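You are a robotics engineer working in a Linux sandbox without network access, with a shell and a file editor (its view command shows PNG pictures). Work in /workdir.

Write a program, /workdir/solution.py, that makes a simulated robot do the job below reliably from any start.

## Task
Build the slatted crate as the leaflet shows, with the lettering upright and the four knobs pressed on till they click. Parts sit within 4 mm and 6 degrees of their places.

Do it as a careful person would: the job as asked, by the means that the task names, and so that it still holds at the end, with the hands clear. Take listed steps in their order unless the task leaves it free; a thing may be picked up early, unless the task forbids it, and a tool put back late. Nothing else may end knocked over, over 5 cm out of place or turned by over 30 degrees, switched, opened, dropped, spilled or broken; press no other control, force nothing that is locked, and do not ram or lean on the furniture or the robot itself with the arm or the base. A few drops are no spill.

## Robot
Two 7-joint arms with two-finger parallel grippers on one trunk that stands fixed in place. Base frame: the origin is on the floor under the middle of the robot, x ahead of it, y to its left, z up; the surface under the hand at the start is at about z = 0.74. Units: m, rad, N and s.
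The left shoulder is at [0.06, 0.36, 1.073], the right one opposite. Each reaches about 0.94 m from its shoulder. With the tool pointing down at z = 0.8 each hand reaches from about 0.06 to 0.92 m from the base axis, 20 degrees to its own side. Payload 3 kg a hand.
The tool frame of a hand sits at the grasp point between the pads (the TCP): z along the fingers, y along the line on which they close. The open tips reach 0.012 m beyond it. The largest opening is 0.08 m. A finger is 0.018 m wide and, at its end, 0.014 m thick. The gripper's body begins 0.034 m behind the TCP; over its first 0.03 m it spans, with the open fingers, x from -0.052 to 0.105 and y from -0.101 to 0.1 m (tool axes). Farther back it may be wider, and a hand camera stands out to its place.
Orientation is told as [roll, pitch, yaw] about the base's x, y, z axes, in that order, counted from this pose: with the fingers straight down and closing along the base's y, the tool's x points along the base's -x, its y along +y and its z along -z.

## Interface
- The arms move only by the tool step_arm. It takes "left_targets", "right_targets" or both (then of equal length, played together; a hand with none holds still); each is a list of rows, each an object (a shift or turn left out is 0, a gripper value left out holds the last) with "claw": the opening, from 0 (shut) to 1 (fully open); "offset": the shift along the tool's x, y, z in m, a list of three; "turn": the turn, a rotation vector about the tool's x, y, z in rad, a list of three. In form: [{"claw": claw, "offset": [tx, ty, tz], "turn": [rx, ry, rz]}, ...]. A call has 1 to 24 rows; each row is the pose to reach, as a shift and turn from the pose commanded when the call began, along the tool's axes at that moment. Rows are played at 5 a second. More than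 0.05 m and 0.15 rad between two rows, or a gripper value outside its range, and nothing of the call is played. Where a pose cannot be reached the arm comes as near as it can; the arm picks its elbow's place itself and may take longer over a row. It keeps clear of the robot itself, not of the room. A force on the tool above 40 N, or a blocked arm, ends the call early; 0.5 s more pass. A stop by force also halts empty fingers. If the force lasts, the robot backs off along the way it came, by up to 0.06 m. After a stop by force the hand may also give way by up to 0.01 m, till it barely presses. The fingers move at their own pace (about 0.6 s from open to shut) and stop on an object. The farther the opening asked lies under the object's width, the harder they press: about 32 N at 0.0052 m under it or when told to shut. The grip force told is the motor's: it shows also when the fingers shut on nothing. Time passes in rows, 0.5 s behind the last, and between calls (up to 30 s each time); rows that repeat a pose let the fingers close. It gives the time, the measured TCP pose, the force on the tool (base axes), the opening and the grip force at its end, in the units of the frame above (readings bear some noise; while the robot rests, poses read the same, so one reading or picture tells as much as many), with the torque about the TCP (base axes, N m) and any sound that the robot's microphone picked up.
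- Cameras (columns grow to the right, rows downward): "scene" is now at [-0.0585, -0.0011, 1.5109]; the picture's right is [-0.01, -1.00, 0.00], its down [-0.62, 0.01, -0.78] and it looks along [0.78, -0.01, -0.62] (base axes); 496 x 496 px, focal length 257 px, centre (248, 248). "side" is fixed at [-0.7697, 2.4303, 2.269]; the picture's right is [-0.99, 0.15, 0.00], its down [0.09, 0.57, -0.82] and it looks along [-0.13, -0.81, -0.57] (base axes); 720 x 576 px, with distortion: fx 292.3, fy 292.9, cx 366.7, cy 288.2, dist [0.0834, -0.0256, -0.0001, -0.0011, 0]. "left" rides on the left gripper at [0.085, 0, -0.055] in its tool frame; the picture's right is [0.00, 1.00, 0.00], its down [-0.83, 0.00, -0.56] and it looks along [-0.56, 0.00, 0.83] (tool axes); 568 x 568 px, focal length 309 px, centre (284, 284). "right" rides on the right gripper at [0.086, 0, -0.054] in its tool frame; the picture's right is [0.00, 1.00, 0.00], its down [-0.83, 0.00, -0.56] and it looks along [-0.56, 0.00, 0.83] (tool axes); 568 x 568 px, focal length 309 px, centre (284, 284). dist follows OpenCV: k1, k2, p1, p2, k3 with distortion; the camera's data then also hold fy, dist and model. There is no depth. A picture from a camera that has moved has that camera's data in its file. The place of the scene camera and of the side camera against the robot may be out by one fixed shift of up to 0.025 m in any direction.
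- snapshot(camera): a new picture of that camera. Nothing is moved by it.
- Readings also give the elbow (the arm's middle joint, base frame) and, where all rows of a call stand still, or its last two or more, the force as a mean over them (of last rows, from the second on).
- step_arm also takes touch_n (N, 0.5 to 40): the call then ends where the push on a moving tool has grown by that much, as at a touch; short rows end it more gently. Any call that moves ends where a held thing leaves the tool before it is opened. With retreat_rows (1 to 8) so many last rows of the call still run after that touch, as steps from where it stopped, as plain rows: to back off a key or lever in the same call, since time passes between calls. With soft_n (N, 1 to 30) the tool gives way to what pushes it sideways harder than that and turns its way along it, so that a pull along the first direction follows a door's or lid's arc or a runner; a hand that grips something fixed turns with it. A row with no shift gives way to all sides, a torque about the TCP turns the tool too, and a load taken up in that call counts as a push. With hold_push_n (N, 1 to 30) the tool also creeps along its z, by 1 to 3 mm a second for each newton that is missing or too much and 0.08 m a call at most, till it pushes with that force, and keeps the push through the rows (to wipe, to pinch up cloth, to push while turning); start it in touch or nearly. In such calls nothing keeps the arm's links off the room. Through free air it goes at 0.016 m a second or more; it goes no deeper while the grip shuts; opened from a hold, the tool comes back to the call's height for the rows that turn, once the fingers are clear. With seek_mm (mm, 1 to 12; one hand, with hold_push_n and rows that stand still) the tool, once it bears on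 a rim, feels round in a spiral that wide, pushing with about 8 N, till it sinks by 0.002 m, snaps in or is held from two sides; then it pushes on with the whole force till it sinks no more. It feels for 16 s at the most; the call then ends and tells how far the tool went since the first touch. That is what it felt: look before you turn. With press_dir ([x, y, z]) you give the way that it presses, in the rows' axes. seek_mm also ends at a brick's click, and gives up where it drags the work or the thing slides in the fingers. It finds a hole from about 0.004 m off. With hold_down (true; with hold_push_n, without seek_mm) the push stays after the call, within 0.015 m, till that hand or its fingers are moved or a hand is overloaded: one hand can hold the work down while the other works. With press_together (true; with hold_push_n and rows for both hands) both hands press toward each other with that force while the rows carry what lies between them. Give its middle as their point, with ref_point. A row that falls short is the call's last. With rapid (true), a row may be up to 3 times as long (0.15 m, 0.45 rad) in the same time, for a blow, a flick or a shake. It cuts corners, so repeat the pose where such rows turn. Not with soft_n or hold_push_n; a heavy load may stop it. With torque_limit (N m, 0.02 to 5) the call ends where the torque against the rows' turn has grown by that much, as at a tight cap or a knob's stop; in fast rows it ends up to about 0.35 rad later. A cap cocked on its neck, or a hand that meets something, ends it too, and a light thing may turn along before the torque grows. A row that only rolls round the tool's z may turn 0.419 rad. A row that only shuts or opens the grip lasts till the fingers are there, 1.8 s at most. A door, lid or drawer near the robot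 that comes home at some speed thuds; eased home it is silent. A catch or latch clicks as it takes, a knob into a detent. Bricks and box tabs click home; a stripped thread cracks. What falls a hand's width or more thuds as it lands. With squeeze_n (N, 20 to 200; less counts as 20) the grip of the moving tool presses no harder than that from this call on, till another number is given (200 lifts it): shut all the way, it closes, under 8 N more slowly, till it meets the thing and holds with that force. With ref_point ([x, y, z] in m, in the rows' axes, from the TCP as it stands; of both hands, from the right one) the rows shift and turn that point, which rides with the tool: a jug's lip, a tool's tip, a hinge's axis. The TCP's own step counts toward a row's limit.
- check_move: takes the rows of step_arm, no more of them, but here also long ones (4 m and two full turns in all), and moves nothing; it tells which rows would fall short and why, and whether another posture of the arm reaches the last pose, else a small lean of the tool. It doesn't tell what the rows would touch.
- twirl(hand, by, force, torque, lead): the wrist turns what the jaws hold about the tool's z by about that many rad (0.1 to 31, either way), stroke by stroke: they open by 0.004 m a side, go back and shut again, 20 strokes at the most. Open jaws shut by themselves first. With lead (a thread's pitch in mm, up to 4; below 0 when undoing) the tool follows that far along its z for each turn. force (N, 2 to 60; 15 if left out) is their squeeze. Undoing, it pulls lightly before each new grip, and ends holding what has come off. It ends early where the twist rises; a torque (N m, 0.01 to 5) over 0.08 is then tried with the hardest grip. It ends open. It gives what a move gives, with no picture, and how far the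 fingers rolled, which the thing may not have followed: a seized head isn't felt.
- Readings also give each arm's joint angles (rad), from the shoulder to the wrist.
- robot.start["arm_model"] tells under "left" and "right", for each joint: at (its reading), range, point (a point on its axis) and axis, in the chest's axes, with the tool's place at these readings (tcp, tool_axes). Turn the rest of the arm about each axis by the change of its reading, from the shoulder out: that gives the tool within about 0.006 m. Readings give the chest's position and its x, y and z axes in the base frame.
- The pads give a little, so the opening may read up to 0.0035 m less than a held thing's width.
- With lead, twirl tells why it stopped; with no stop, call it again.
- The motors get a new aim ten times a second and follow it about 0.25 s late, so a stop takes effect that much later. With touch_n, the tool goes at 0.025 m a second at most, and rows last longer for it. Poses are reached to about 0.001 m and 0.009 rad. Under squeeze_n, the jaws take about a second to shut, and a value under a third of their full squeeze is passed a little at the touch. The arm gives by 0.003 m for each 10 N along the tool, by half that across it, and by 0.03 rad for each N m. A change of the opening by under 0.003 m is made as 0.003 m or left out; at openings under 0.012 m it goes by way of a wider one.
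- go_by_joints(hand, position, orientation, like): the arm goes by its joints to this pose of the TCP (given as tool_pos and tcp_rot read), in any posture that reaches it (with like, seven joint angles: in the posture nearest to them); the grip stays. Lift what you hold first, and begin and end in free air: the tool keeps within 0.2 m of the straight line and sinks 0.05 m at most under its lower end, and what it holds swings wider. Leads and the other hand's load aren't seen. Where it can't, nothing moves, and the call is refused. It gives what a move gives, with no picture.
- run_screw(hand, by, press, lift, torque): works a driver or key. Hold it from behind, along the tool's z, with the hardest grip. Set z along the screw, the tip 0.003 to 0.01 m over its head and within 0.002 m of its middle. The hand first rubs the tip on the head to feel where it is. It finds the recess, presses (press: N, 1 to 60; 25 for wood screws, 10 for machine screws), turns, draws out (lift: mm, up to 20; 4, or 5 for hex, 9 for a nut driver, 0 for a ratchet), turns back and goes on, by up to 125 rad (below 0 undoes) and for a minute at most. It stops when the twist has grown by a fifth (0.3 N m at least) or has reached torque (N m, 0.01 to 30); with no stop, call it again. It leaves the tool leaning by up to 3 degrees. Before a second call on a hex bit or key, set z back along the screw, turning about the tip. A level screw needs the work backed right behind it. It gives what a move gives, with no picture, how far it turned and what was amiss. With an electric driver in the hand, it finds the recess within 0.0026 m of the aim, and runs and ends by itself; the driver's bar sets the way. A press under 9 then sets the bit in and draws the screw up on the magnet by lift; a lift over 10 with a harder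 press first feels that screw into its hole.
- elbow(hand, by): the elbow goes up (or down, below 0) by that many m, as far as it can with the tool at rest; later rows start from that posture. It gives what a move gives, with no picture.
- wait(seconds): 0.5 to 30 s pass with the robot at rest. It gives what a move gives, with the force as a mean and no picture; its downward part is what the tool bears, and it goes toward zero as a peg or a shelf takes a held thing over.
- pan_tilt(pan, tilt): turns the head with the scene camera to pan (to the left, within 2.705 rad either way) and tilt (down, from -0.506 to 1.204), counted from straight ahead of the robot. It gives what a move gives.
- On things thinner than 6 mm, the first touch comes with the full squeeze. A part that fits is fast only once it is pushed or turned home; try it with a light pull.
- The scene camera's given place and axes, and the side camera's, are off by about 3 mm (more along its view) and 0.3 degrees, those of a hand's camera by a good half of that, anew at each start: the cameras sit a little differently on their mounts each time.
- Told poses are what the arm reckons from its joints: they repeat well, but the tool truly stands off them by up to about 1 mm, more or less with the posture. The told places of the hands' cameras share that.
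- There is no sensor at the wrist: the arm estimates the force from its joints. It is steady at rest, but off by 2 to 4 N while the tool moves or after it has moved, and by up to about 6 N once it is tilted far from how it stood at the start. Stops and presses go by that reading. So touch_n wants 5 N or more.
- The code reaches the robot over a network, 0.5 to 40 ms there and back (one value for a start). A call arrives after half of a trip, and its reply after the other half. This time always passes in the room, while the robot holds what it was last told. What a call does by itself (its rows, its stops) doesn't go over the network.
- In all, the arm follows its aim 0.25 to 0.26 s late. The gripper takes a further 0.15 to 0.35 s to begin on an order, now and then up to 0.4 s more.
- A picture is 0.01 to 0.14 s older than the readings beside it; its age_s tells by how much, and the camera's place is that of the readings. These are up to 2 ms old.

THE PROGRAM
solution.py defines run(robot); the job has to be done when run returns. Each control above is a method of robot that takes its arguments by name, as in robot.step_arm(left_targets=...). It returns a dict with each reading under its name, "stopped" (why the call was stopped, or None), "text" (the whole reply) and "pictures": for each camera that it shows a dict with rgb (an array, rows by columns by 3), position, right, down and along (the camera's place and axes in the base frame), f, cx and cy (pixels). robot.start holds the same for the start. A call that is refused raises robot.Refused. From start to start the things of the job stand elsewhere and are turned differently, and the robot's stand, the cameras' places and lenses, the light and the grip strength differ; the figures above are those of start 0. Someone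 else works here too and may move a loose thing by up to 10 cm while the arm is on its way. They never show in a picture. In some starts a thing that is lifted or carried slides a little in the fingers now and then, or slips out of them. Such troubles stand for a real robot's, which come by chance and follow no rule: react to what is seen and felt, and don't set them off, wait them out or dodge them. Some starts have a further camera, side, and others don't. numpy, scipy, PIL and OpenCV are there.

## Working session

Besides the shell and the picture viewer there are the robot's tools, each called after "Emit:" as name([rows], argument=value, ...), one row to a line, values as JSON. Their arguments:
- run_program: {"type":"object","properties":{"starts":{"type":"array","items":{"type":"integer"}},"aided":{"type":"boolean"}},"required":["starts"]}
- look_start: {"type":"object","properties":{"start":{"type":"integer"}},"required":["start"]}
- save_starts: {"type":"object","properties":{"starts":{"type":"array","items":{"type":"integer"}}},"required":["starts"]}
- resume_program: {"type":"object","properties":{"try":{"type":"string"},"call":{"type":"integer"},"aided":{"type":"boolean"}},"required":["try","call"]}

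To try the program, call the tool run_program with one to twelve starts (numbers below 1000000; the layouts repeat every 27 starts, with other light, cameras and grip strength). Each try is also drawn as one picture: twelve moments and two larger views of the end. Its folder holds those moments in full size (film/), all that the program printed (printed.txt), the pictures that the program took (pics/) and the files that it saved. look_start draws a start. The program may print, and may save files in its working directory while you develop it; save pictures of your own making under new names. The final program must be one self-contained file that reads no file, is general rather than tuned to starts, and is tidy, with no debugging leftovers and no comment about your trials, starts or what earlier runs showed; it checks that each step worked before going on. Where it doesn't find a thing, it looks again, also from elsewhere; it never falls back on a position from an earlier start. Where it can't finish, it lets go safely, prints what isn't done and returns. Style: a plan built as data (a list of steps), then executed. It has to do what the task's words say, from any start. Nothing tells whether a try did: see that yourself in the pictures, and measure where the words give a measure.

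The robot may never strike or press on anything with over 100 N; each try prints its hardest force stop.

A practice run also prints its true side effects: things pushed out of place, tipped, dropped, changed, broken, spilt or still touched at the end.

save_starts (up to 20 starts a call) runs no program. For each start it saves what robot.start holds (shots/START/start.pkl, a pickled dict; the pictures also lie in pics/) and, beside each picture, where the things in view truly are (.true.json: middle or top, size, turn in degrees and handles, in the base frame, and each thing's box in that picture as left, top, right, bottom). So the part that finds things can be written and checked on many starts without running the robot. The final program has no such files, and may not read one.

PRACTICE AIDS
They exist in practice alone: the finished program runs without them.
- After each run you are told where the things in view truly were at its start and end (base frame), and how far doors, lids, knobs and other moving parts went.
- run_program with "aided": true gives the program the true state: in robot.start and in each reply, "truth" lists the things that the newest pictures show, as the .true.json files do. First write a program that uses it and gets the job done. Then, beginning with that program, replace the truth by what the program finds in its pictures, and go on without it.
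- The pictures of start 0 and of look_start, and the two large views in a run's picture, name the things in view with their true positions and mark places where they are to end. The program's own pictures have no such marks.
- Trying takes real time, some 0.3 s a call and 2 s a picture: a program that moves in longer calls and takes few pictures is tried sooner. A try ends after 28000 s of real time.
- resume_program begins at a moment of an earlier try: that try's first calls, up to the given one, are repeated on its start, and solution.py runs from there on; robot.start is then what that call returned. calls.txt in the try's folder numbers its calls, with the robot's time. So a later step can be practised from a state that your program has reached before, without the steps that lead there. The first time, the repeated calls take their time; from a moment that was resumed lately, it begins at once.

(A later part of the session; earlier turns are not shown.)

```bash
cd /workdir && cat src/a_geometry.py src/g_plan.py src/z_debug.py mk.sh par.sh ed.py cs.py c3.py
```

```text
"""Build the slatted crate: posts, plain slats, green slats, carrying bars, knobs.

Parts are found by colour in the hand cameras' pictures and measured by fitting their edges.
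The job is a list of steps (see make_plan); each step is checked by touch and sight.
"""
import heapq
import itertools
from collections import namedtuple
from contextlib import suppress
from functools import lru_cache, partial

import cv2
import numpy as np
from scipy.spatial import cKDTree
from scipy.spatial.transform import Rotation

MM = 0.001
DEG = np.pi / 180
TABLE_Z = 0.74
UP = np.array([0.0, 0.0, 1.0])
NUDGES = np.array([[0, 0], [1, 0], [-1, 0], [0, 1], [0, -1]])


class Trouble(Exception):
    """A step did not go as it should."""


class OutOfReach(Trouble):
    """A hand cannot get where it should."""


class Dropped(Trouble):
    """A hand has lost its load."""


# ---------------------------------------------------------------- poses

def shift(x=0.0, y=0.0, z=0.0):
    pose = np.eye(4)
    pose[:3, 3] = x, y, z
    return pose


def turn(x=0.0, y=0.0, z=0.0):
    pose = np.eye(4)
    pose[:3, :3] = cv2.Rodrigues(np.array([x, y, z], float))[0]
    return pose


def inv(pose):
    out = np.eye(4)
    out[:3, :3] = pose[:3, :3].T
    out[:3, 3] = -pose[:3, 3] @ pose[:3, :3]
    return out


def apply(pose, points):
    return np.asarray(points) @ pose[:3, :3].T + pose[:3, 3]


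def spread(poses, points):
    """The points at each of the poses."""
    return points @ poses[:, :3, :3].transpose(0, 2, 1) + poses[:, None, :3, 3]


def from_twist(twist):
    return shift(*twist[:3]) @ turn(*twist[3:])


def to_twist(pose):
    return np.r_[pose[:3, 3], Rotation.from_matrix(pose[:3, :3]).as_rotvec()]


def between(a, b, share):
    """The pose that share of the way from a to b."""
    return a @ from_twist(to_twist(inv(a) @ b) * share)


def raised(pose, height):
    return shift(z=height) @ pose


def yaw_of(pose):
    return np.arctan2(pose[1, 0], pose[0, 0])


def wrap(angle):
    return (angle + np.pi) % (2 * np.pi) - np.pi


def norm(vectors):
    return np.linalg.norm(vectors, axis=-1)


def unit(vectors):
    return vectors / np.maximum(norm(vectors), 1e-12)[..., None]


def ramp(value, low, high):
    return np.clip((value - low) / (high - low), 0, 1)


class Frame:
    """A pose, told in the frame that carries it (the base frame if there is none)."""

    def __init__(self, pose, parent=None):
        self.pose, self.parent = pose, parent

    @property
    def world(self):
        return self.pose if self.parent is None else self.parent.world @ self.pose

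    def chain(self):
        return [self] + (self.parent.chain() if self.parent else [])

    def attach(self, parent):
        world = self.world
        self.parent, self.pose = parent, world if parent is None else inv(parent.world) @ world


# ---------------------------------------------------------------- shapes (given in mm)

class Shape:
    """Points along a thing's edges, to match with pictures, and boxes that make up its bulk."""

    def __init__(self, colour, edges, boxes, spacing=3.0):
        self.colour = colour
        self.boxes = np.array(boxes, float).reshape(-1, 3, 2).transpose(0, 2, 1) * MM
        rows = []
        for a, b, normal_a, normal_b in edges:
            count = max(1, int(norm(b - a) / spacing))
            for share in (np.arange(count) + 0.5) / count:
                rows.append([(a + (b - a) * share) * MM, (b - a) / count * MM, normal_a, normal_b])
        self.points, self.steps, self.normal_a, self.normal_b = np.reshape(rows, (-1, 4, 3)).transpose(1, 0, 2)
        self.sharp = (self.normal_a * self.normal_b).sum(1) < np.cos(40 * DEG)
        self.skin = np.vstack([self.box_skin(low, high, 2 * spacing * MM) for low, high in self.boxes])
        self.core = np.vstack([self.box_skin(low + 1.5 * MM, high - 1.5 * MM, 2 * spacing * MM)
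                               for low, high in self.boxes])
        self.low, self.high = self.skin.min(0), self.skin.max(0)
        self.middle = (self.low + self.high) / 2
        self.corners = np.array(list(itertools.product(*zip(self.low, self.high))))

    @staticmethod
    def box_skin(low, high, spacing):
        axes = [np.linspace(a, b, int(np.ceil((b - a) / spacing)) + 1) for a, b in zip(low, high)]
        grid = np.stack(np.meshgrid(*axes), -1).reshape(-1, 3)
        return grid[(np.isclose(grid, low) | np.isclose(grid, high)).any(1)]


def oblong(x0, x1, y0, y1, z):
    return np.array([[x0, y0, z], [x1, y0, z], [x1, y1, z], [x0, y1, z]], float)


def square(half, z, x=0.0, y=0.0):
    return oblong(x - half, x + half, y - half, y + half, z)


def circle(radius, z, x=0.0, sides=20):
    angle = np.arange(sides) * 2 * np.pi / sides
    return np.c_[x + radius * np.cos(angle), radius * np.sin(angle), np.full(sides, float(z))]


def solid(*rings):
    """Edges (ends and the normals of both faces) of the solid through these anticlockwise rings."""
    axis = unit(rings[-1].mean(0) - rings[0].mean(0))
    count = len(rings[0])
    walls = [unit(np.cross(np.roll(a, -1, 0) - a, b - a)) for a, b in zip(rings, rings[1:])]
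    faces = [[-axis] * count] + walls + [[axis] * count]
    edges = []
    for level, ring in enumerate(rings):
        for i in range(count):
            edges.append((ring[i], ring[(i + 1) % count], faces[level][i], faces[level + 1][i]))
            if level < len(walls):
                edges.append((ring[i], rings[level + 1][i], walls[level][i - 1], walls[level][i]))
    return edges


def rim(ring, facing=UP):
    """Edges of a hole in a face; they show whenever that face does."""
    return [(a, b, facing, -facing) for a, b in zip(ring, np.roll(ring, -1, 0))]


def block(x0, x1, y0, y1, z0, z1):
    return solid(oblong(x0, x1, y0, y1, z0), oblong(x0, x1, y0, y1, z1))


CORNERS = [(x, y) for x in (-108, 108) for y in (-73, 73)]
SLAT_SLOTS = [shift(0, y * MM, 26 * MM) for y in (-57, -19, 19, 57)]
SLOTS = {'post rack': [shift(x * MM, 0, 24 * MM) for x in (-99, -33, 33, 99)],
         'long rack': SLAT_SLOTS, 'short rack': SLAT_SLOTS}


def floor_shape():
    bulk = (-126, 126, -91, 91, 0, 24)
    edges = block(*bulk)
    for x, y in CORNERS:
        edges += rim(square(8.3, 24, x, y))
    for y in (-52.5, -17.5, 17.5, 52.5):
        edges += [(np.array([-90, y + side * 2, 24]), np.array([90, y + side * 2, 24]), UP, np.array([0, -side, 0]))
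                  for side in (-1, 1)]
    return Shape('light', edges, [bulk])


def post_shape():
    edges = solid(square(6, -21), square(8, -18), square(8, 0))
    edges += solid(circle(5, 89), circle(5, 110.5), circle(3.3, 113))
    boxes = [(-7.5, 7.5, -7.5, 7.5, -21, 0), (-7, 7, -7, 7, 0, 88), (-4.5, 4.5, -4.5, 4.5, 88, 113)]
    for x, y in itertools.product((-8.25, 8.25), repeat=2):
        edges += solid(square(4.75, 0, x, y), square(4.75, 86, x, y), square(3.55, 89, x, y))
        boxes.append((x - 4.75, x + 4.75, y - 4.75, y + 4.75, 0, 88))
    return Shape('light', edges, boxes)


def slat_shape(colour, half):
    quarter = [(half, 20), (half - 1.2, 22), (half - 19.5, 22), (half - 24, 17)]
    upper = quarter + [(-x, z) for x, z in quarter[::-1]]
    outline = upper + [(-x, -z) for x, z in upper]
    edges = solid(*[np.array([(x, y, z) for x, z in outline], float) for y in (3, -3)])
    return Shape(colour, edges, [(-half, half, -3, 3, -17, 17), (-half, 20 - half, -3, 3, -22, 22),
                                 (half - 20, half, -3, 3, -22, 22)])


def bar_shape():
    bulk = (-90, 90, -13, 13, -6, 6)
    edges = block(*bulk)
    for x, side in itertools.product((-73, 73), (-1, 1)):
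        edges += rim(circle(5.9, 6 * side, x), side * UP)
    return Shape('wood', edges, [bulk])


def knob_shape():
    edges = solid(*[circle(radius, z, sides=28) for radius, z in ((12, -10.5), (12, 8), (11.5, 9.1), (10, 10.1))])
    edges += rim(circle(5.3, -10.5), -UP)
    return Shape('green', edges, [(-11, 11, -5, 5, -10.5, 10), (-5, 5, -11, 11, -10.5, 10),
                                  (-8.5, 8.5, -8.5, 8.5, -10.5, 10)], spacing=2.0)


def rack_shape(kind, half_x, half_y, height, slot_x, slot_y):
    bulk = (-half_x, half_x, -half_y, half_y, 0, height)
    edges = block(*bulk)
    for x, y in (slot[:2, 3] / MM for slot in SLOTS[kind]):
        edges += rim(oblong(x - slot_x, x + slot_x, y - slot_y, y + slot_y, height))
    return Shape('wood', edges, [bulk])


def leaflet_shape():
    """A board that leans back on its stand; the origin is in the middle of its lower edge."""
    steps = [(8.75 * i + 4, 150, -210, 210, 24 * i, 24 * (i + 1)) for i in range(12)]
    face = np.array([[0, 210, 2], [0, -210, 2], [104, -210, 286], [104, 210, 286]], float)
    return Shape('white', rim(face, np.array([-0.94, 0, 0.34])), steps, spacing=8.0)


SHAPES = {
    'floor': floor_shape(), 'post': post_shape(), 'bar': bar_shape(), 'knob': knob_shape(),
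    'long plain slat': slat_shape('light', 100), 'long green slat': slat_shape('green', 100),
    'short plain slat': slat_shape('light', 65), 'short green slat': slat_shape('green', 65),
    'post rack': rack_shape('post rack', 125, 26, 24, 9, 9),
    'long rack': rack_shape('long rack', 110, 70, 16, 101.5, 3.5),
    'short rack': rack_shape('short rack', 75, 70, 16, 66.5, 3.5), 'leaflet': leaflet_shape(),
    'leaflet edge': Shape('white', [], [(0, 30, -210, 210, -1, 3)], spacing=8.0),
    'finger': Shape('white', [], [(-9, 9, 0, 15, -7, 12), (-10, 10, 9, 21, -15, -7), (-11, 11, 12, 27, -34, -15)]),
    'palm': Shape('white', [], [(-19, 19, -101, 101, -60, -34), (-28, 28, -101, 101, -105, -60),
                                (-52, -18, -17, 17, -83, -43), (-44, 44, -90, 90, -150, -105),
                                (-46, 46, -46, 46, -285, -150)], spacing=5.0),
    'camera': Shape('white', [], [(75, 111, -13, 13, -84, -48), (55, 80, -6, 6, -88, -68),
                                  (28, 55, -6, 6, -100, -79)]),
}


class Body(Frame):
    """A thing of a known shape. Parts in a rack or in the crate have it as their parent."""

    def __init__(self, kind, pose, parent=None):
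        super().__init__(pose, parent)
        self.kind = kind

    @property
    def shape(self):
        return SHAPES[self.kind]

    @property
    def middle(self):
        return apply(self.world, self.shape.middle)

    @property
    def skin(self):
        return apply(self.world, self.shape.skin)

    def levelled(self, pose):
        """The pose nearest to the given one in which the body rests on the table."""
        rising = pose[2, :3]
        rests = np.abs(rising) == np.abs(rising).max()
        rolls = self.kind == 'knob' and abs(rising[2]) < 0.7
        pose = pose @ turn(*np.cross(unit(rising * ([1, 1, 0] if rolls else rests)), rising))
        return raised(pose, TABLE_Z - apply(pose, self.shape.points)[:, 2].min())

    def apart(self, a, b):
        """How far the body's corners lie apart at two poses."""
        return norm(apply(a, self.shape.corners) - apply(b, self.shape.corners)).max()


def spins(kind):
    """The turns about its upright that leave a part as it was."""
    count = {'post': 4, 'knob': 12}.get(kind, 2)
    return [turn(z=2 * np.pi * i / count) for i in range(count)]


def crate_places(spots, height, yaw=0.0):
    return [shift(x * MM, y * MM, height * MM) @ turn(z=yaw) for x, y in spots]


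LONG_SIDES, SHORT_SIDES = [(0, -73), (0, 73)], [(-108, 0), (108, 0)]
# The parts in the leaflet's order, with their poses on the crate's floor.
PLACES = {
    'post': crate_places(CORNERS, 24),
    'long plain slat': crate_places(LONG_SIDES, 46), 'short plain slat': crate_places(SHORT_SIDES, 46, np.pi / 2),
    'long green slat': crate_places(LONG_SIDES, 90), 'short green slat': crate_places(SHORT_SIDES, 90, np.pi / 2),
    'bar': crate_places(SHORT_SIDES, 119, np.pi / 2), 'knob': crate_places(CORNERS, 135.5),
}


def as_delivered(kind):
    """A thing as it stands on the table, followed by what it holds."""
    thing = Body(kind, shift(z=TABLE_Z - SHAPES[kind].low[2]))
    if kind == 'post rack':
        return [thing] + [Body('post', slot, thing) for slot in SLOTS[kind]]
    kinds = [kind.replace('rack', colour + ' slat') for colour in ('plain', 'plain', 'green', 'green')]
    return [thing] + [Body(slat, slot, thing) for slat, slot in zip(kinds, SLOTS.get(kind, []))]


# ---------------------------------------------------------------- the plan

Step = namedtuple('Step', 'title action arguments', defaults=[()])
ATTEMPTS = 6


def make_plan():
    fitting = [Step(f'fit {kind} {number}', Builder.fit_part, (kind, number))
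               for kind, places in PLACES.items() for number in range(1, len(places) + 1)]
    return [Step('find the parts', Builder.survey),
            Step('make room for the crate', Builder.make_room),
            fitting[0],
            Step('pull the crate within reach', Builder.pull_crate),
            *fitting[1:3],
            Step('push far parts into the open', Builder.poke_out),
            *fitting[3:],
            Step('put the racks back', Builder.put_racks_back),
            Step('take the hands away', Builder.finish)]


def carry_out(builder, step):
    """Tells whether the step worked, at once or after recovering from troubles."""
    for attempt in range(ATTEMPTS):
        try:
            if attempt:
                builder.recover()
            step.action(builder, *step.arguments)
            return True
        except Trouble as trouble:
            print(f'{step.title}: {trouble}')
    return False


def run(robot):
    builder, plan = Builder(robot), make_plan()
    for index, step in enumerate(plan):
        if not carry_out(builder, step):
            builder.give_up()
            print('Not done:', ', '.join(step.title for step in plan[index:-1]))
            return
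    print('The crate is built.')


_plain_run = run


def _install_probes(log, cases):
    import io, pickle, types

    class Packer(pickle.Pickler):
        def persistent_id(self, obj):
            if isinstance(obj, View):
                return 'view', obj.index, obj.tool, obj.mount, obj.hands
            if isinstance(obj, type) and globals().get(obj.__name__) is obj and obj.__module__ == Frame.__module__:
                return 'class', obj.__name__
            if hasattr(type(obj), 'Refused'):
                return ('robot',)

    def pack(thing):
        out = io.BytesIO()
        Packer(out).dump(thing)

    look, init, held = Arm.look, Builder.__init__, []

    def numbered(arm):
        view = look(arm)
        view.index = len(log) - 1
        return view

    def remembered(builder, robot):
        init(builder, robot)
        held.append(builder)

    Arm.look, Builder.__init__ = numbered, remembered

    def probe(owner, name):
        plain = getattr(owner, name)

        def probed(*args, **kw):
            case = [len(log) - 1, name, pack((held[-1], args, kw)), 'raised']
            cases.append(case)
            case[3] = result = plain(*args, **kw)
            return result
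        setattr(owner, name, probed)

    for name in ('confirm', 'track_down', 'locate'):
        probe(Scene, name)
    for name in ('check_seat', 'measure_load', 'make_room', 'fit_part', 'recover', 'finish', 'fetch', 'pass_on', 'inspect'):
        if hasattr(Builder, name):
            probe(Builder, name) if name not in ('fetch', 'pass_on') else None


def run(robot):
    import pickle, traceback

    def strip(reply):
        return {k: ({c: {a: b for a, b in p.items() if a != 'rgb'} for c, p in v.items()} if k == 'pictures' else v)
                for k, v in reply.items()}

    log, cases = [('start', {}, strip(robot.start))], []
    _install_probes(log, cases)

    class Recorder:
        start, Refused = robot.start, robot.Refused

        def __getattr__(self, name):
            def call(**arguments):
                try:
                    reply = getattr(robot, name)(**arguments)
                except robot.Refused as error:
                    log.append((name, arguments, {'refused': str(error)}))
                    raise
                log.append((name, arguments, strip(reply)))
                return reply
            return call

    try:
        _plain_run(Recorder())
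    except Exception:
        print(traceback.format_exc()[-700:])
    finally:
        pickle.dump(log, open('log.pkl', 'wb'))
        pickle.dump(cases, open('cases.pkl', 'wb'))
#!/bin/sh
cd /workdir; if [ "$1" = final ]; then cat src/[a-y]_*.py > solution.py; else cat src/[a-z]_*.py > solution.py; fi; python -m py_compile solution.py && wc -l solution.py
# par.sh MODE N... : t4.py on two cores
cd /workdir; export OMP_NUM_THREADS=1 OPENBLAS_NUM_THREADS=1; m=$1; shift; python load.py; echo "$@" | tr ' ' '\n' | KEEP=1 xargs -P2 -I{} python t4.py $m {} 2>&1 | sort -n -s
def sub(f,a,b):
    import glob
    f=glob.glob(f'/workdir/src/{f}_*.py')[0] if len(f)==1 else f
    s=open(f).read();assert s.count(a)==1,(f,a,s.count(a));open(f,'w').write(s.replace(a,b))
# recorded cases
from load import *
import lg,io,os
from functools import lru_cache
def rn(r): return os.path.basename(sorted(glob.glob(f'/workdir/runs/*_start{r}'))[-1]) if '_' not in str(r) else r
@lru_cache(None)
def cases(r): return pickle.load(open(f'runs/{rn(r)}/cases.pkl','rb'))
@lru_cache(None)
def pics(r):
    L=lg.load(rn(r));P=sorted((f for f in glob.glob(f'runs/{rn(r)}/pics/*.png') if not os.path.basename(f).startswith('000')),key=lambda f:int(os.path.basename(f).split('_')[0]))
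    return L,dict(zip([i for i,l in enumerate(L) if l[0]=='snapshot'],P))
def unpack(r,c,views=True):
    class U(pickle.Unpickler):
        def persistent_load(s,p):
            if p[0]=='class': return getattr(sol,p[1])
            if p[0]=='view' and views:
                v=View.__new__(View);todo.append((v,p));return v
    todo=[];out=U(io.BytesIO(c[2])).load()
    for v,p in todo:
        L,P=pics(r);cam=L[p[1]][1]['camera']
        v.__init__(dict(L[p[1]][2]['pictures'][cam],rgb=cv2.imread(P[p[1]])[:,:,::-1]),*p[2:]);v.index=p[1]
    return out
def case(r,name,at=0): return unpack(r,next(c for c in cases(r) if c[1]==name and c[0]>=at))
if __name__=='__main__':
    # rebuild cases.pkl of a run by replaying its own program
    import rp,types
    r=rn(sys.argv[1]);src=open(f'runs/{r}/solution.py').read().split('_plain_run = run')[0]+open('src/z_debug.py').read()
    m=types.ModuleType('m');exec(src,m.__dict__);R=rp.Replay(r);R.pics=[os.path.abspath(p) for p in pics(r)[1].values()];os.makedirs('tmp/rb'+r,exist_ok=True);os.chdir('tmp/rb'+r)
    try: m.run(R)
    except rp.End as e: print(e)
    os.system(f'cp cases.pkl /workdir/runs/{r}/')
# timeline of a run
from cs import *
from lg import short
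r=sys.argv[1];a,b=map(int,sys.argv[2:4]) if len(sys.argv)>2 else (0,9999)
f=lambda p:'%s(%d,%d,%d%s)'%(short(p.kind),*p.middle*1e3,'' if p.world[2,2]>.98 else ' %d°'%(np.arccos(np.clip(p.world[2,2],-1,1))/DEG))
last=None
for c in cases(r):
    if not a<=c[0]<=b or c[1] in('measure_load','check_seat','confirm') and c[3] not in('raised',False): continue
    B,args,_=unpack(r,c,False);L=set(map(f,B.scene.loose()))
    if c[1]=='locate' and not B.homes: continue
    print(c[0],short(args[1])+str(args[2]) if c[1]=='fit_part' else c[1][:7],f(args[2]) if c[1] in('confirm','track_down') else '','!' if c[3]=='raised' else '' if c[3] is None else '%.2f'%c[3],*(L-(last or set())),end=' | ');last=L
print()
```

```bash
cd /workdir && cat src/c_scene.py src/d_arm.py src/b_vision2.py
```

```text
# ---------------------------------------------------------------- what is known of the scene

IN_SLOT = slack((0.3, 2, 0.05), (6, 0.02, 0.2))
BETWEEN_ARMS = slack(1, 0.1)
POSTURE = slack(0.4, 0.05)
FIXTURES = ('floor', 'leaflet', 'post rack', 'long rack', 'short rack')
LOOSE = ('bar',) * 2 + ('knob',) * 4


def resting(pose):
    """The slack of a thing that rests so: it may slide and turn on what carries it."""
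    upright = np.abs(pose[2, :3]) == np.abs(pose[2, :3]).max()
    return slack(np.where(upright, 0.3, 10), np.where(upright, 5, 0.1))


class Relief:
    """The height of whatever stands at each place; behind and beside the table stand walls."""

    CELL = 1.5 * MM
    ORIGIN = np.array([0.36, -0.96])
    SIZE = (540, 1280)

    def __init__(self, bodies, table):
        self.heights = np.full(self.SIZE, 2.0 if table else TABLE_Z, np.float32)
        self.widened = {}
        if table:
            back, side = table.half + (0.005, 0.18)
            self.paint(apply(table.pose, oblong(-1, back, -side, side, 0)))
        self.walls, self.heights = self.heights, np.full(self.SIZE, TABLE_Z, np.float32)
        boxes = [apply(body.world, list(itertools.product(*box.T))) for body in bodies for box in body.shape.boxes]
        for corners in sorted(boxes, key=lambda corners: corners[:, 2].max()):
            self.paint(corners)

    def cells(self, points):
        return np.round((points[..., :2] - self.ORIGIN) / self.CELL).astype(np.int32)

    def paint(self, corners):
        outline = cv2.convexHull(self.cells(corners)[:, ::-1].copy())
        cv2.fillConvexPoly(self.heights, outline, float(corners[:, 2].max()))

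    def gap(self, points, margin):
        return self.gaps(points, margin).min(-1)

    def gaps(self, points, margin=0):
        """The height of each point over anything that stands within margin of it."""
        size = 2 * round(margin / self.CELL) + 1
        if size not in self.widened:
            disc = cv2.getStructuringElement(cv2.MORPH_ELLIPSE, (size, size))
            self.widened[size] = np.maximum(cv2.dilate(self.heights, disc), self.walls)
        cells = np.clip(self.cells(points), 0, np.array(self.SIZE) - 1)
        return points[..., 2] - self.widened[size][cells[..., 0], cells[..., 1]]


class Scene:
    def __init__(self):
        self.bodies, self.table = [], None

    def all(self, kind):
        return [body for body in self.bodies if body.kind == kind]

    @property
    def floor(self):
        return self.all('floor')[0]

    def loose(self):
        return [body for body in self.bodies if body.parent is None and body.kind not in FIXTURES]

    def racks_for(self, kind):
        return self.all(kind.split()[0] + ' rack')

    def vacant(self, holder, kind):
        """The free places for parts of that kind in a rack or in the crate."""
        taken = [part.pose[:3, 3] for part in self.group(holder)[1:]]
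        places = SLOTS.get(holder.kind, PLACES[kind])
        return [place for place in places if all(norm(place[:3, 3] - spot) > 8 * MM for spot in taken)]

    def group(self, root):
        """A thing and the parts that sit in it."""
        return [root] + [body for body in self.bodies if body.parent is root]

    def others(self, bodies):
        return [body for body in self.bodies if body not in bodies]

    def relief(self, without=(), extra=()):
        return Relief(self.others(without) + list(extra), self.table)

    def likeness(self, views, group, blockers=()):
        """How well edges and colours bear out that these bodies are where they are thought to be."""
        blockers = [*self.others(group), *group, *blockers]
        colours = [colour_support(views, body, blockers) for body in group if body.kind not in SLOTS]
        colours = [share for share in colours if share is not None] or [group[0].kind in SLOTS]
        return edge_support(views, group, blockers) * (np.mean(colours) + min(colours)) / 2

    def best_fit(self, views, bodies, free, frame, starts):
        """Fits with the frame begun at each of these poses and keeps the best; gives its likeness."""
        begun, results = {other: other.pose for other in free}, []
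        for start in starts:
            for other, pose in {**begun, frame: start}.items():
                other.pose = pose
            fit(views, bodies, free, self.bodies)
            results.append((self.likeness(views, bodies), {other: other.pose for other in free}))
        likeness, poses = max(results, key=lambda result: result[0])
        for other, pose in poses.items():
            other.pose = pose
        return likeness

    def settle(self, views, group, poses, watcher=None):
        """Fits a thing on the table, with what it holds; gives its likeness. Slats may lean in their slots."""
        root = group[0]
        free = {root: resting(poses[0]), **({watcher.tool: BETWEEN_ARMS} if watcher else {})}
        on_table = root.kind in FIXTURES or root.apart(poses[0], root.levelled(poses[0])) < 2.5 * MM
        likeness = self.best_fit(views, group, free, root, map(root.levelled, poses) if on_table else poses)
        upright = {slat: slat.pose for slat in group[1:] if 'slat' in slat.kind and root.kind in SLOTS}
        if upright and 0.2 < likeness < 0.8:
            for slat, pose in upright.items():
                leaning = [pose @ shift(z=-16 * MM) @ turn(x=angle * DEG) @ shift(z=16 * MM) for angle in (0, 6, -6)]
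                self.best_fit(views, [slat], {slat: IN_SLOT}, slat, leaning)
            likeness = self.best_fit(views, group, {**free, **dict.fromkeys(upright, IN_SLOT)}, root, [root.pose])
            for slat, pose in upright.items():
                slat.pose = pose
        return likeness

    def locate(self, views, group):
        """Looks all over the table for a thing that stands upright. Tells whether it is found."""
        root, before = group[0], group[0].pose
        overview = Overview(views, self.others(group))
        on_table = self.table.inset(overview.places)
        if root.kind == 'leaflet':
            score, root.pose = overview.find(as_delivered('leaflet edge'), np.arange(-30, 31, 2) * DEG, 1,
                                             on_table > 0.06)[0]
            fit(views, group, {root: resting(root.pose) * 2}, self.bodies, reaches=(10, 6, 3, 2, 1))
            return score > 0.2
        turns = [0] if root.kind == 'knob' else np.arange(0, 360 if len(group) > 1 else 180, 3) * DEG
        found = overview.find(group, turns, 5 if len(group) > 1 else 2, on_table > 0)
        if self.settle(views, group, [pose for _, pose in found]) > 0.25:
            if self.settle(views, group, [root.pose @ shift(*step) for step in NUDGES * 3 * MM]) > 0.35:
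                return True
        root.pose = before
        return False

    def confirm(self, views, root, guesses=()):
        """Measures a thing anew where it is thought to be. Tells whether it is there."""
        group, before, watcher = self.group(root), root.pose, views[1] if len(views) == 2 else None
        likeness = self.settle(views, group, [before, *guesses], watcher)
        for distance, angle in ((3 * MM, 0), (5 * MM, 2 * DEG), (5 * MM, -2 * DEG), (2 * MM, 0)):
            if likeness < 0.72:
                nearby = [root.pose @ shift(*step) @ turn(z=angle) for step in NUDGES * distance]
                likeness = self.settle(views, group, [root.pose] + nearby, watcher)
        if likeness < 0.45:
            root.pose = before
        return likeness >= 0.45

    def discover(self, views, kind):
        """Adds a thing of that kind that is not known yet, if the pictures show one."""
        group = as_delivered(kind)
        found = self.locate(views, group)
        if found:
            self.bodies += group
        return found

    def track_down(self, views, part, radius):
        """Looks for a missing part in any pose round where it was; gives the likeness of the best find."""
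        holders = self.racks_for(part.kind) + [self.floor] * (part.kind != 'knob')
        berths = [(holder, place) for holder in holders for place in self.vacant(holder, part.kind)]
        hunt = Hunt(views, part.shape, self.bodies)
        guesses = [*hunt.best(hunt.strewn(self.relief(), part.middle, radius)),
                   *(holder.pose @ place for holder, place in berths)]
        self.best_fit(views, [part], {part: slack(8, 8)}, part, guesses)
        pose = part.pose @ turn(x=np.pi * (uprightness(views, part) < 0))
        if part.kind == 'knob':
            pose = pose @ turn(z=np.arctan2(pose[2, 1], pose[2, 0]))
        likeness = self.best_fit(views, [part], {part: slack(8, 8), **{view.tool: POSTURE for view in views}}, part, [pose])
        for (holder, place), spin in itertools.product(berths, spins(part.kind)):
            if part.apart(part.world, holder.pose @ place @ spin) < (3.5 if holder is self.floor else 7) * MM:
                part.parent, part.pose = holder, place
        return likeness

    def calibrate(self, views):
        """Fits everything at once, which also tells how the cameras sit on the hands."""
        things = self.others(self.all('leaflet'))
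        free = {body: slack((10, 10, 0.01), (0.01, 0.01, 5)) for body in things if body.parent is None}
        for body in free:
            body.pose = body.levelled(body.pose)
        free.update({view.mount: slack(2, 0.2) for view in views})
        fit(views, things, free, self.bodies, reaches=(6, 4, 3, 2, 1.5))
        free.update({view.tool: POSTURE for view in views})
        fit(views, things, free, self.bodies, reaches=(1.5, 1, 1))


# ---------------------------------------------------------------- the arms

DOWN = np.diag([-1.0, 1.0, -1.0, 1.0])
WIDE = 0.08
FULL_SPAN = 0.715


def hand_pose(x, y, z, yaw=0.0, tilt=0.0):
    """Fingers down, turned by yaw, then tilted so that the camera looks farther ahead."""
    return shift(x, y, z) @ turn(z=yaw) @ DOWN @ turn(y=-tilt)


class Arm:
    def __init__(self, robot, name):
        self.robot, self.name = robot, name
        model = robot.start['arm_model'][name]
        self.shoulder = np.add(model['point'][0], robot.start['chest position'])
        self.side = np.sign(self.shoulder[1])
        self.mid_roll = self.side * np.mean(model['range'][6])
        self.rest = hand_pose(0.66, 0.5 * self.side, 1.02, -0.5 * self.side)
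        self.tool, self.mount = Frame(np.eye(4)), Frame(NOMINAL_MOUNT)
        self.grip = Frame(np.eye(4), self.tool)
        self.other = self.load = self.grasp = None
        self.heard = ''
        self.note(robot.start)
        self.aim = self.tool.pose

    def order(self, control, **arguments):
        try:
            return getattr(self.robot, control)(**arguments)
        except self.robot.Refused as refusal:
            raise OutOfReach(f'{control} was refused: {refusal}') from refusal

    def note(self, reply):
        angles = Rotation.from_euler('xyz', reply[self.name + '_tcp_rot']).as_rotvec()
        self.tool.pose = shift(*reply[self.name + '_tool_pos']) @ turn(*angles) @ DOWN
        self.opening = reply[self.name + '_grip_width']
        self.elbow = np.array(reply[self.name + '_elbow'])
        self.twisted = abs(reply[self.name + '_joint angles'][2]) > 1.3
        self.heard += str(reply.get('heard', ''))

    def wrist(self, poses):
        axis = poses[..., :3, 2]
        flange = poses[..., :3, 3] - 0.207 * axis
        return flange + 0.088 * unit(np.cross(axis, np.cross(self.shoulder - flange, axis)))

    def strain(self, poses, leeway=0):
        """0 for easy poses, up to 3 at the end of the arm's reach, infinite beyond its joints."""
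        back = self.shoulder - self.wrist(poses)
        span = norm(back)
        x, y, z = np.moveaxis(np.einsum('...i,...ij->...j', back, poses[..., :3, :3]), -1, 0)
        roll = np.abs(wrap(np.arctan2(y, x) - self.mid_roll))
        forearm = np.arccos(np.clip((span ** 2 + 0.3928 ** 2 - 0.3266 ** 2) / (2 * 0.3928 * span), -1, 1)) + 0.21
        possible = ((0.25 < span) & (span < FULL_SPAN + 3 * MM * leeway) & (roll < 2.6 + 0.15 * leeway)
                    & (np.arccos(-z / span) - forearm > -0.4 - 0.1 * leeway))
        return np.where(possible, 3 * ramp(span, 0.685, FULL_SPAN) ** 2 + 0.5 * ramp(roll, 0.5, 2.6) ** 2, np.inf)

    def line(self, a, b, step=0.045, angle=0.13):
        """Poses on the straight way from a to b, rolling the way that the wrist can go."""
        ends = []
        for pose in (a, b):
            lean = pose @ DOWN
            yaw = np.arctan2(lean[1, 0] - lean[0, 1], lean[0, 0] + lean[1, 1])
            ahead = self.wrist(pose) - self.shoulder
            easiest = np.arctan2(ahead[1], ahead[0]) + self.mid_roll
            ends.append(np.r_[to_twist(lean @ turn(z=-yaw))[:5], easiest + wrap(yaw - easiest)])
        change = ends[1] - ends[0]
        count = max(1, int(np.ceil(max(norm(change[:3]) / step, (norm(change[3:5]) + abs(change[5])) / angle))))
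        return [shift(*row[:3]) @ turn(*row[3:5]) @ turn(z=row[5]) @ DOWN for row in np.linspace(*ends, count + 1)[1:]]

    def play(self, poses, opening=None, **options):
        """Goes through the poses. Tells why the arm stopped early, or None."""
        claw = {} if opening is None else {'claw': float(np.clip(opening / WIDE, 0, 1))}
        for first in range(0, len(poses), 24):
            batch = poses[first:first + 24]
            twists = [to_twist(inv(self.aim) @ pose).tolist() for pose in batch]
            rows = [{'offset': twist[:3], 'turn': twist[3:], **claw} for twist in twists]
            reply = self.order('step_arm', **{self.name + '_targets': rows}, **options)
            self.note(reply)
            miss = to_twist(inv(batch[-1]) @ self.tool.pose)
            near = norm(miss[:3]) < 1.5 * MM and norm(miss[3:]) < 0.012 and not reply['stopped']
            self.aim = between(batch[-1], self.tool.pose, 0.4 if near else 1.0)
            if self.load and self.opening < 0.45 * self.grasp.width:
                raise Dropped(f'the {self.load.kind} slipped out of the fingers')
            if reply['stopped']:
                return reply['stopped']
            if 'out of reach' in reply['text'] and (norm(miss[:3]) > 4 * MM or norm(miss[3:]) > 0.04):
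                raise OutOfReach(f'the {self.name} hand fell short')
        return None

    def move(self, pose, opening=None, step=0.03, **options):
        return self.play(self.line(self.aim, pose, step) + [pose], opening, **options)

    def untwist(self):
        """Turns the upper arm back about itself, the hand staying where it is."""
        angles = Rotation.from_matrix((self.aim @ DOWN)[:3, :3]).as_euler('xyz')
        self.note(self.order('go_by_joints', hand=self.name, position=self.aim[:3, 3].tolist(),
                             orientation=angles.tolist(), like=[0, 0, 0, 2.1, 0, 1, 0]))
        self.aim = self.tool.pose

    def set_fingers(self, opening):
        self.play([self.aim] * 3, opening)

    def carry(self, part, grasp):
        """From now on the part rides with the hand; the pads have squared it up between them."""
        self.grip.pose = from_twist(to_twist(inv(self.tool.pose) @ part.world @ grasp.pose) * [1, 0, 1, 0, 1, 0])
        part.parent, part.pose = self.grip, inv(grasp.held)
        self.load, self.grasp = part, grasp

    @property
    def hold(self):
        """The hand's pose in the frame of its load."""
        return inv(self.grip.pose @ self.load.pose)

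    def bodies(self):
        return hand_bodies(Frame(self.tool.pose), self.opening)

    def look(self):
        picture = self.order('snapshot', camera=self.name)['pictures'][self.name]
        axes = Rotation.from_matrix(np.c_[picture['right'], picture['down'], picture['along']]).as_rotvec()
        pose = turn(*axes) @ inv(NOMINAL_MOUNT)
        pose[:3, 3] = self.tool.pose[:3, 3]
        self.tool.pose = pose
        return View(picture, Frame(pose), self.mount, self.bodies()[:3] + self.other.bodies())


# ---------------------------------------------------------------- finding a part in any pose

class Traces:
    """The edges and the colour in a picture that the known things do not account for."""

    BINS = 12

    def __init__(self, view, known, colour):
        self.view = view
        image = np.clip(70 * np.log(view.image / 20 + 1), 0, 255).astype(np.uint8)
        dx, dy = (cv2.Sobel(image, cv2.CV_32F, *order) for order in ((1, 0), (0, 1)))
        slant = np.arctan2(2 * (dx * dy).sum(2), (dx ** 2 - dy ** 2).sum(2)) / 2 + np.pi / 2
        edges = (cv2.Canny(image, 14, 24, L2gradient=True) > 0) & (view.clear > 0)
        explained = np.full(edges.shape, np.nan, np.float32)
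        for body in known:
            index = view.visible_edges(body, known)
            points, steps = body.shape.points[index], body.shape.steps[index]
            for a, b in zip(*(view.project(apply(body.world, points + side * steps))[0] for side in (-0.5, 0.5))):
                cv2.line(explained, np.int32(a.round()), np.int32(b.round()), np.arctan2(*(b - a)[::-1]), 2)
        edges &= ~(np.abs(np.sin(slant - explained)) < 0.4)
        self.distances = np.array([
            cv2.distanceTransform(np.uint8(~edges | (np.abs(np.sin(slant - angle)) > 0.27)), cv2.DIST_L2, 3)
            for angle in np.arange(self.BINS) * np.pi / self.BINS])
        alike = [body for body in known if (body.shape.colour, colour) in ((colour, colour), ('light', 'wood'))]
        tint = cv2.morphologyEx(view.colours[colour], cv2.MORPH_CLOSE, np.ones((7, 7), np.uint8))
        self.tint = cv2.GaussianBlur(tint * (0.65 + 0.35 * view.mask_without(alike)), (0, 0), 1.5)
        self.shows = np.pad(view.clear[1:-1, 1:-1], 1)

    def cells(self, pixels):
        return tuple(np.clip(pixels[..., i] + 0.5, 0, self.shows.shape[1 - i] - 1).astype(np.int32) for i in (1, 0))

    def colour_at(self, points):
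        cells = self.cells(self.view.project(points)[0])
        return np.array([(self.tint[cells] * self.shows[cells]).sum(1), self.shows[cells].sum(1)])

    def edges_at(self, shape, index, poses, blur):
        eyes = np.einsum('ni,nij->nj', self.view.camera[:3, 3] - poses[:, :3, 3], poses[:, :3, :3])
        front_a, front_b = (eyes @ normal[index].T > (normal * shape.points).sum(1)[index]
                            for normal in (shape.normal_a, shape.normal_b))
        pixels = self.view.project(spread(poses, shape.points[index]))[0]
        along = self.view.project(spread(poses, (shape.points + shape.steps)[index]))[0] - pixels
        bins = np.round(np.arctan2(along[..., 1], along[..., 0]) * self.BINS / np.pi).astype(np.int32) % self.BINS
        cells = self.cells(pixels)
        weight = ((front_a != front_b) + 0.4 * (front_a & front_b & shape.sharp[index])) * self.shows[cells]
        return np.array([(weight / (1 + (self.distances[(bins, *cells)] / blur) ** 2)).sum(1), weight.sum(1)])


class Hunt:
    """Finds a part that lies anyhow: many guesses are improved and thinned out in turns."""

    def __init__(self, views, shape, known):
        self.shape, self.traces = shape, [Traces(view, known, shape.colour) for view in views]
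        self.chance = np.random.default_rng(0)

    @staticmethod
    def share(counts):
        found, expected = sum(counts)
        return found / (expected + 0.15 * expected.max() + 1e-6)

    def colour(self, poses, count):
        points = spread(poses, self.shape.core[np.linspace(0, len(self.shape.core) - 1, count).astype(int)])
        return self.share(trace.colour_at(points) for trace in self.traces)

    def score(self, poses, count=140, blur=1.5):
        index = np.linspace(0, len(self.shape.points) - 1, count).astype(int)
        return self.colour(poses, count // 2) * self.share(trace.edges_at(self.shape, index, poses, blur)
                                                           for trace in self.traces)

    def jolted(self, poses, size):
        extent = (self.shape.high - self.shape.low) ** 2
        jolts = self.chance.normal(0, size, (len(poses), 6)) * (self.chance.random((len(poses), 6)) < 0.5)
        change = np.tile(np.eye(4), (len(poses), 1, 1))
        change[:, :3, :3] = Rotation.from_rotvec(2.5 * jolts[:, 3:] / np.sqrt(extent.sum() - extent)).as_matrix()
        change[:, :3, 3] = jolts[:, :3] * (1 + 2 * (extent > 0.01))
        return poses @ shift(*self.shape.middle) @ change @ shift(*-self.shape.middle)

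    def strewn(self, relief, centre, radius, count=200000):
        """Poses round the centre, each about on top of what stands there."""
        shape, chance = self.shape, self.chance
        turns = (Rotation.from_rotvec(chance.uniform(0, 2 * np.pi, (count, 1)) * UP)
                 * Rotation.create_group('O')[chance.integers(24, size=count)])
        poses = np.tile(shift(*centre), (count, 1, 1))
        poses[:, :3, :3] = turns.as_matrix()
        poses[:, :2, 3] += chance.normal(0, radius / 2, (count, 2))
        poses = self.jolted(poses @ shift(*-shape.middle), 12 * MM)
        poses[:, 2, 3] -= np.quantile(relief.gaps(spread(poses, chance.choice(shape.core, 12))), 0.1, 1)
        return poses[(np.abs(poses[:, 2, :3]) @ (shape.high - shape.low) < 0.14) & (poses[:, 2, 3] < TABLE_Z + 0.2)]

    def best(self, poses):
        poses = poses[np.argsort(-self.colour(poses, 8))[:20000]]
        for blur, keep, points in ((6, 2500, 40), (4, 600, 60), (2.5, 150, 90), (1.5, 50, 140)):
            scores = self.score(poses, points, blur)
            order = np.argsort(-scores)
            bins = np.c_[poses[order, :3, 3] / 0.01, np.abs(poses[order, 2, :3]) * 4].round()
            order = order[np.sort(np.unique(bins, axis=0, return_index=True)[1])[:keep]]
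            poses, scores = poses[order], scores[order]
            for _ in range(int(60 / blur)):
                trials = self.jolted(poses, 0.8 * blur * MM)
                gains = self.score(trials, points, blur)
                poses[gains > scores], scores = trials[gains > scores], np.maximum(gains, scores)
        return poses[np.argsort(-scores)[:6]]


def face_picture(views, pose, half_x, half_y):
    """The brightness of an oblong round the pose, a pixel to the mm, as seen from its z; None if it faces away."""
    facing = [unit(view.camera[:3, 3] - pose[:3, 3]) @ pose[:3, 2] for view in views]
    xs, ys = np.meshgrid(np.arange(-half_x, half_x + 1), np.arange(half_y, -half_y - 1, -1))
    points = apply(pose, np.dstack([xs, ys, 0 * xs]) * MM)
    pictures = [view.read(view.image, view.project(points)[0]).mean(2) * share ** 2
                for view, share in zip(views, facing) if share > 0.25]
    return sum(pictures) if pictures else None


def uprightness(views, part):
    """Above zero if the part's z points to its top, as told by a knob's hole or a slat's lettering."""
    if part.kind == 'knob':
        ends = [face_picture(views, part.world @ turn(x=angle) @ shift(z=10 * MM), 7, 7) for angle in (0, np.pi)]
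        top, bottom = (0.7 if end is None else cv2.blur(end, (3, 3))[5:10, 5:10].min() / np.quantile(end, 0.7)
                       for end in ends)
        return top - bottom
    if part.kind == 'long green slat':
        word = cv2.putText(np.zeros((60, 400), np.uint8), 'HUERTALLO', (0, 50), cv2.FONT_HERSHEY_TRIPLEX, 2, 255, 3)
        left, top, width, height = cv2.boundingRect(word)
        word = cv2.resize(word[top:top + height, left:left + width], (122, 14), interpolation=cv2.INTER_AREA)
        faces = [face_picture(views, part.world @ spin @ turn(x=np.pi / 2) @ shift(z=3 * MM), 70, 13)
                 for spin in spins(part.kind)]
        return sum(sign * cv2.matchTemplate(np.float32(face), np.float32(word[::sign, ::sign]), cv2.TM_CCOEFF_NORMED).max()
                   for face in faces if face is not None for sign in (1, -1))
    return 1.0 if part.kind == 'post' else part.world[2, 2]
```

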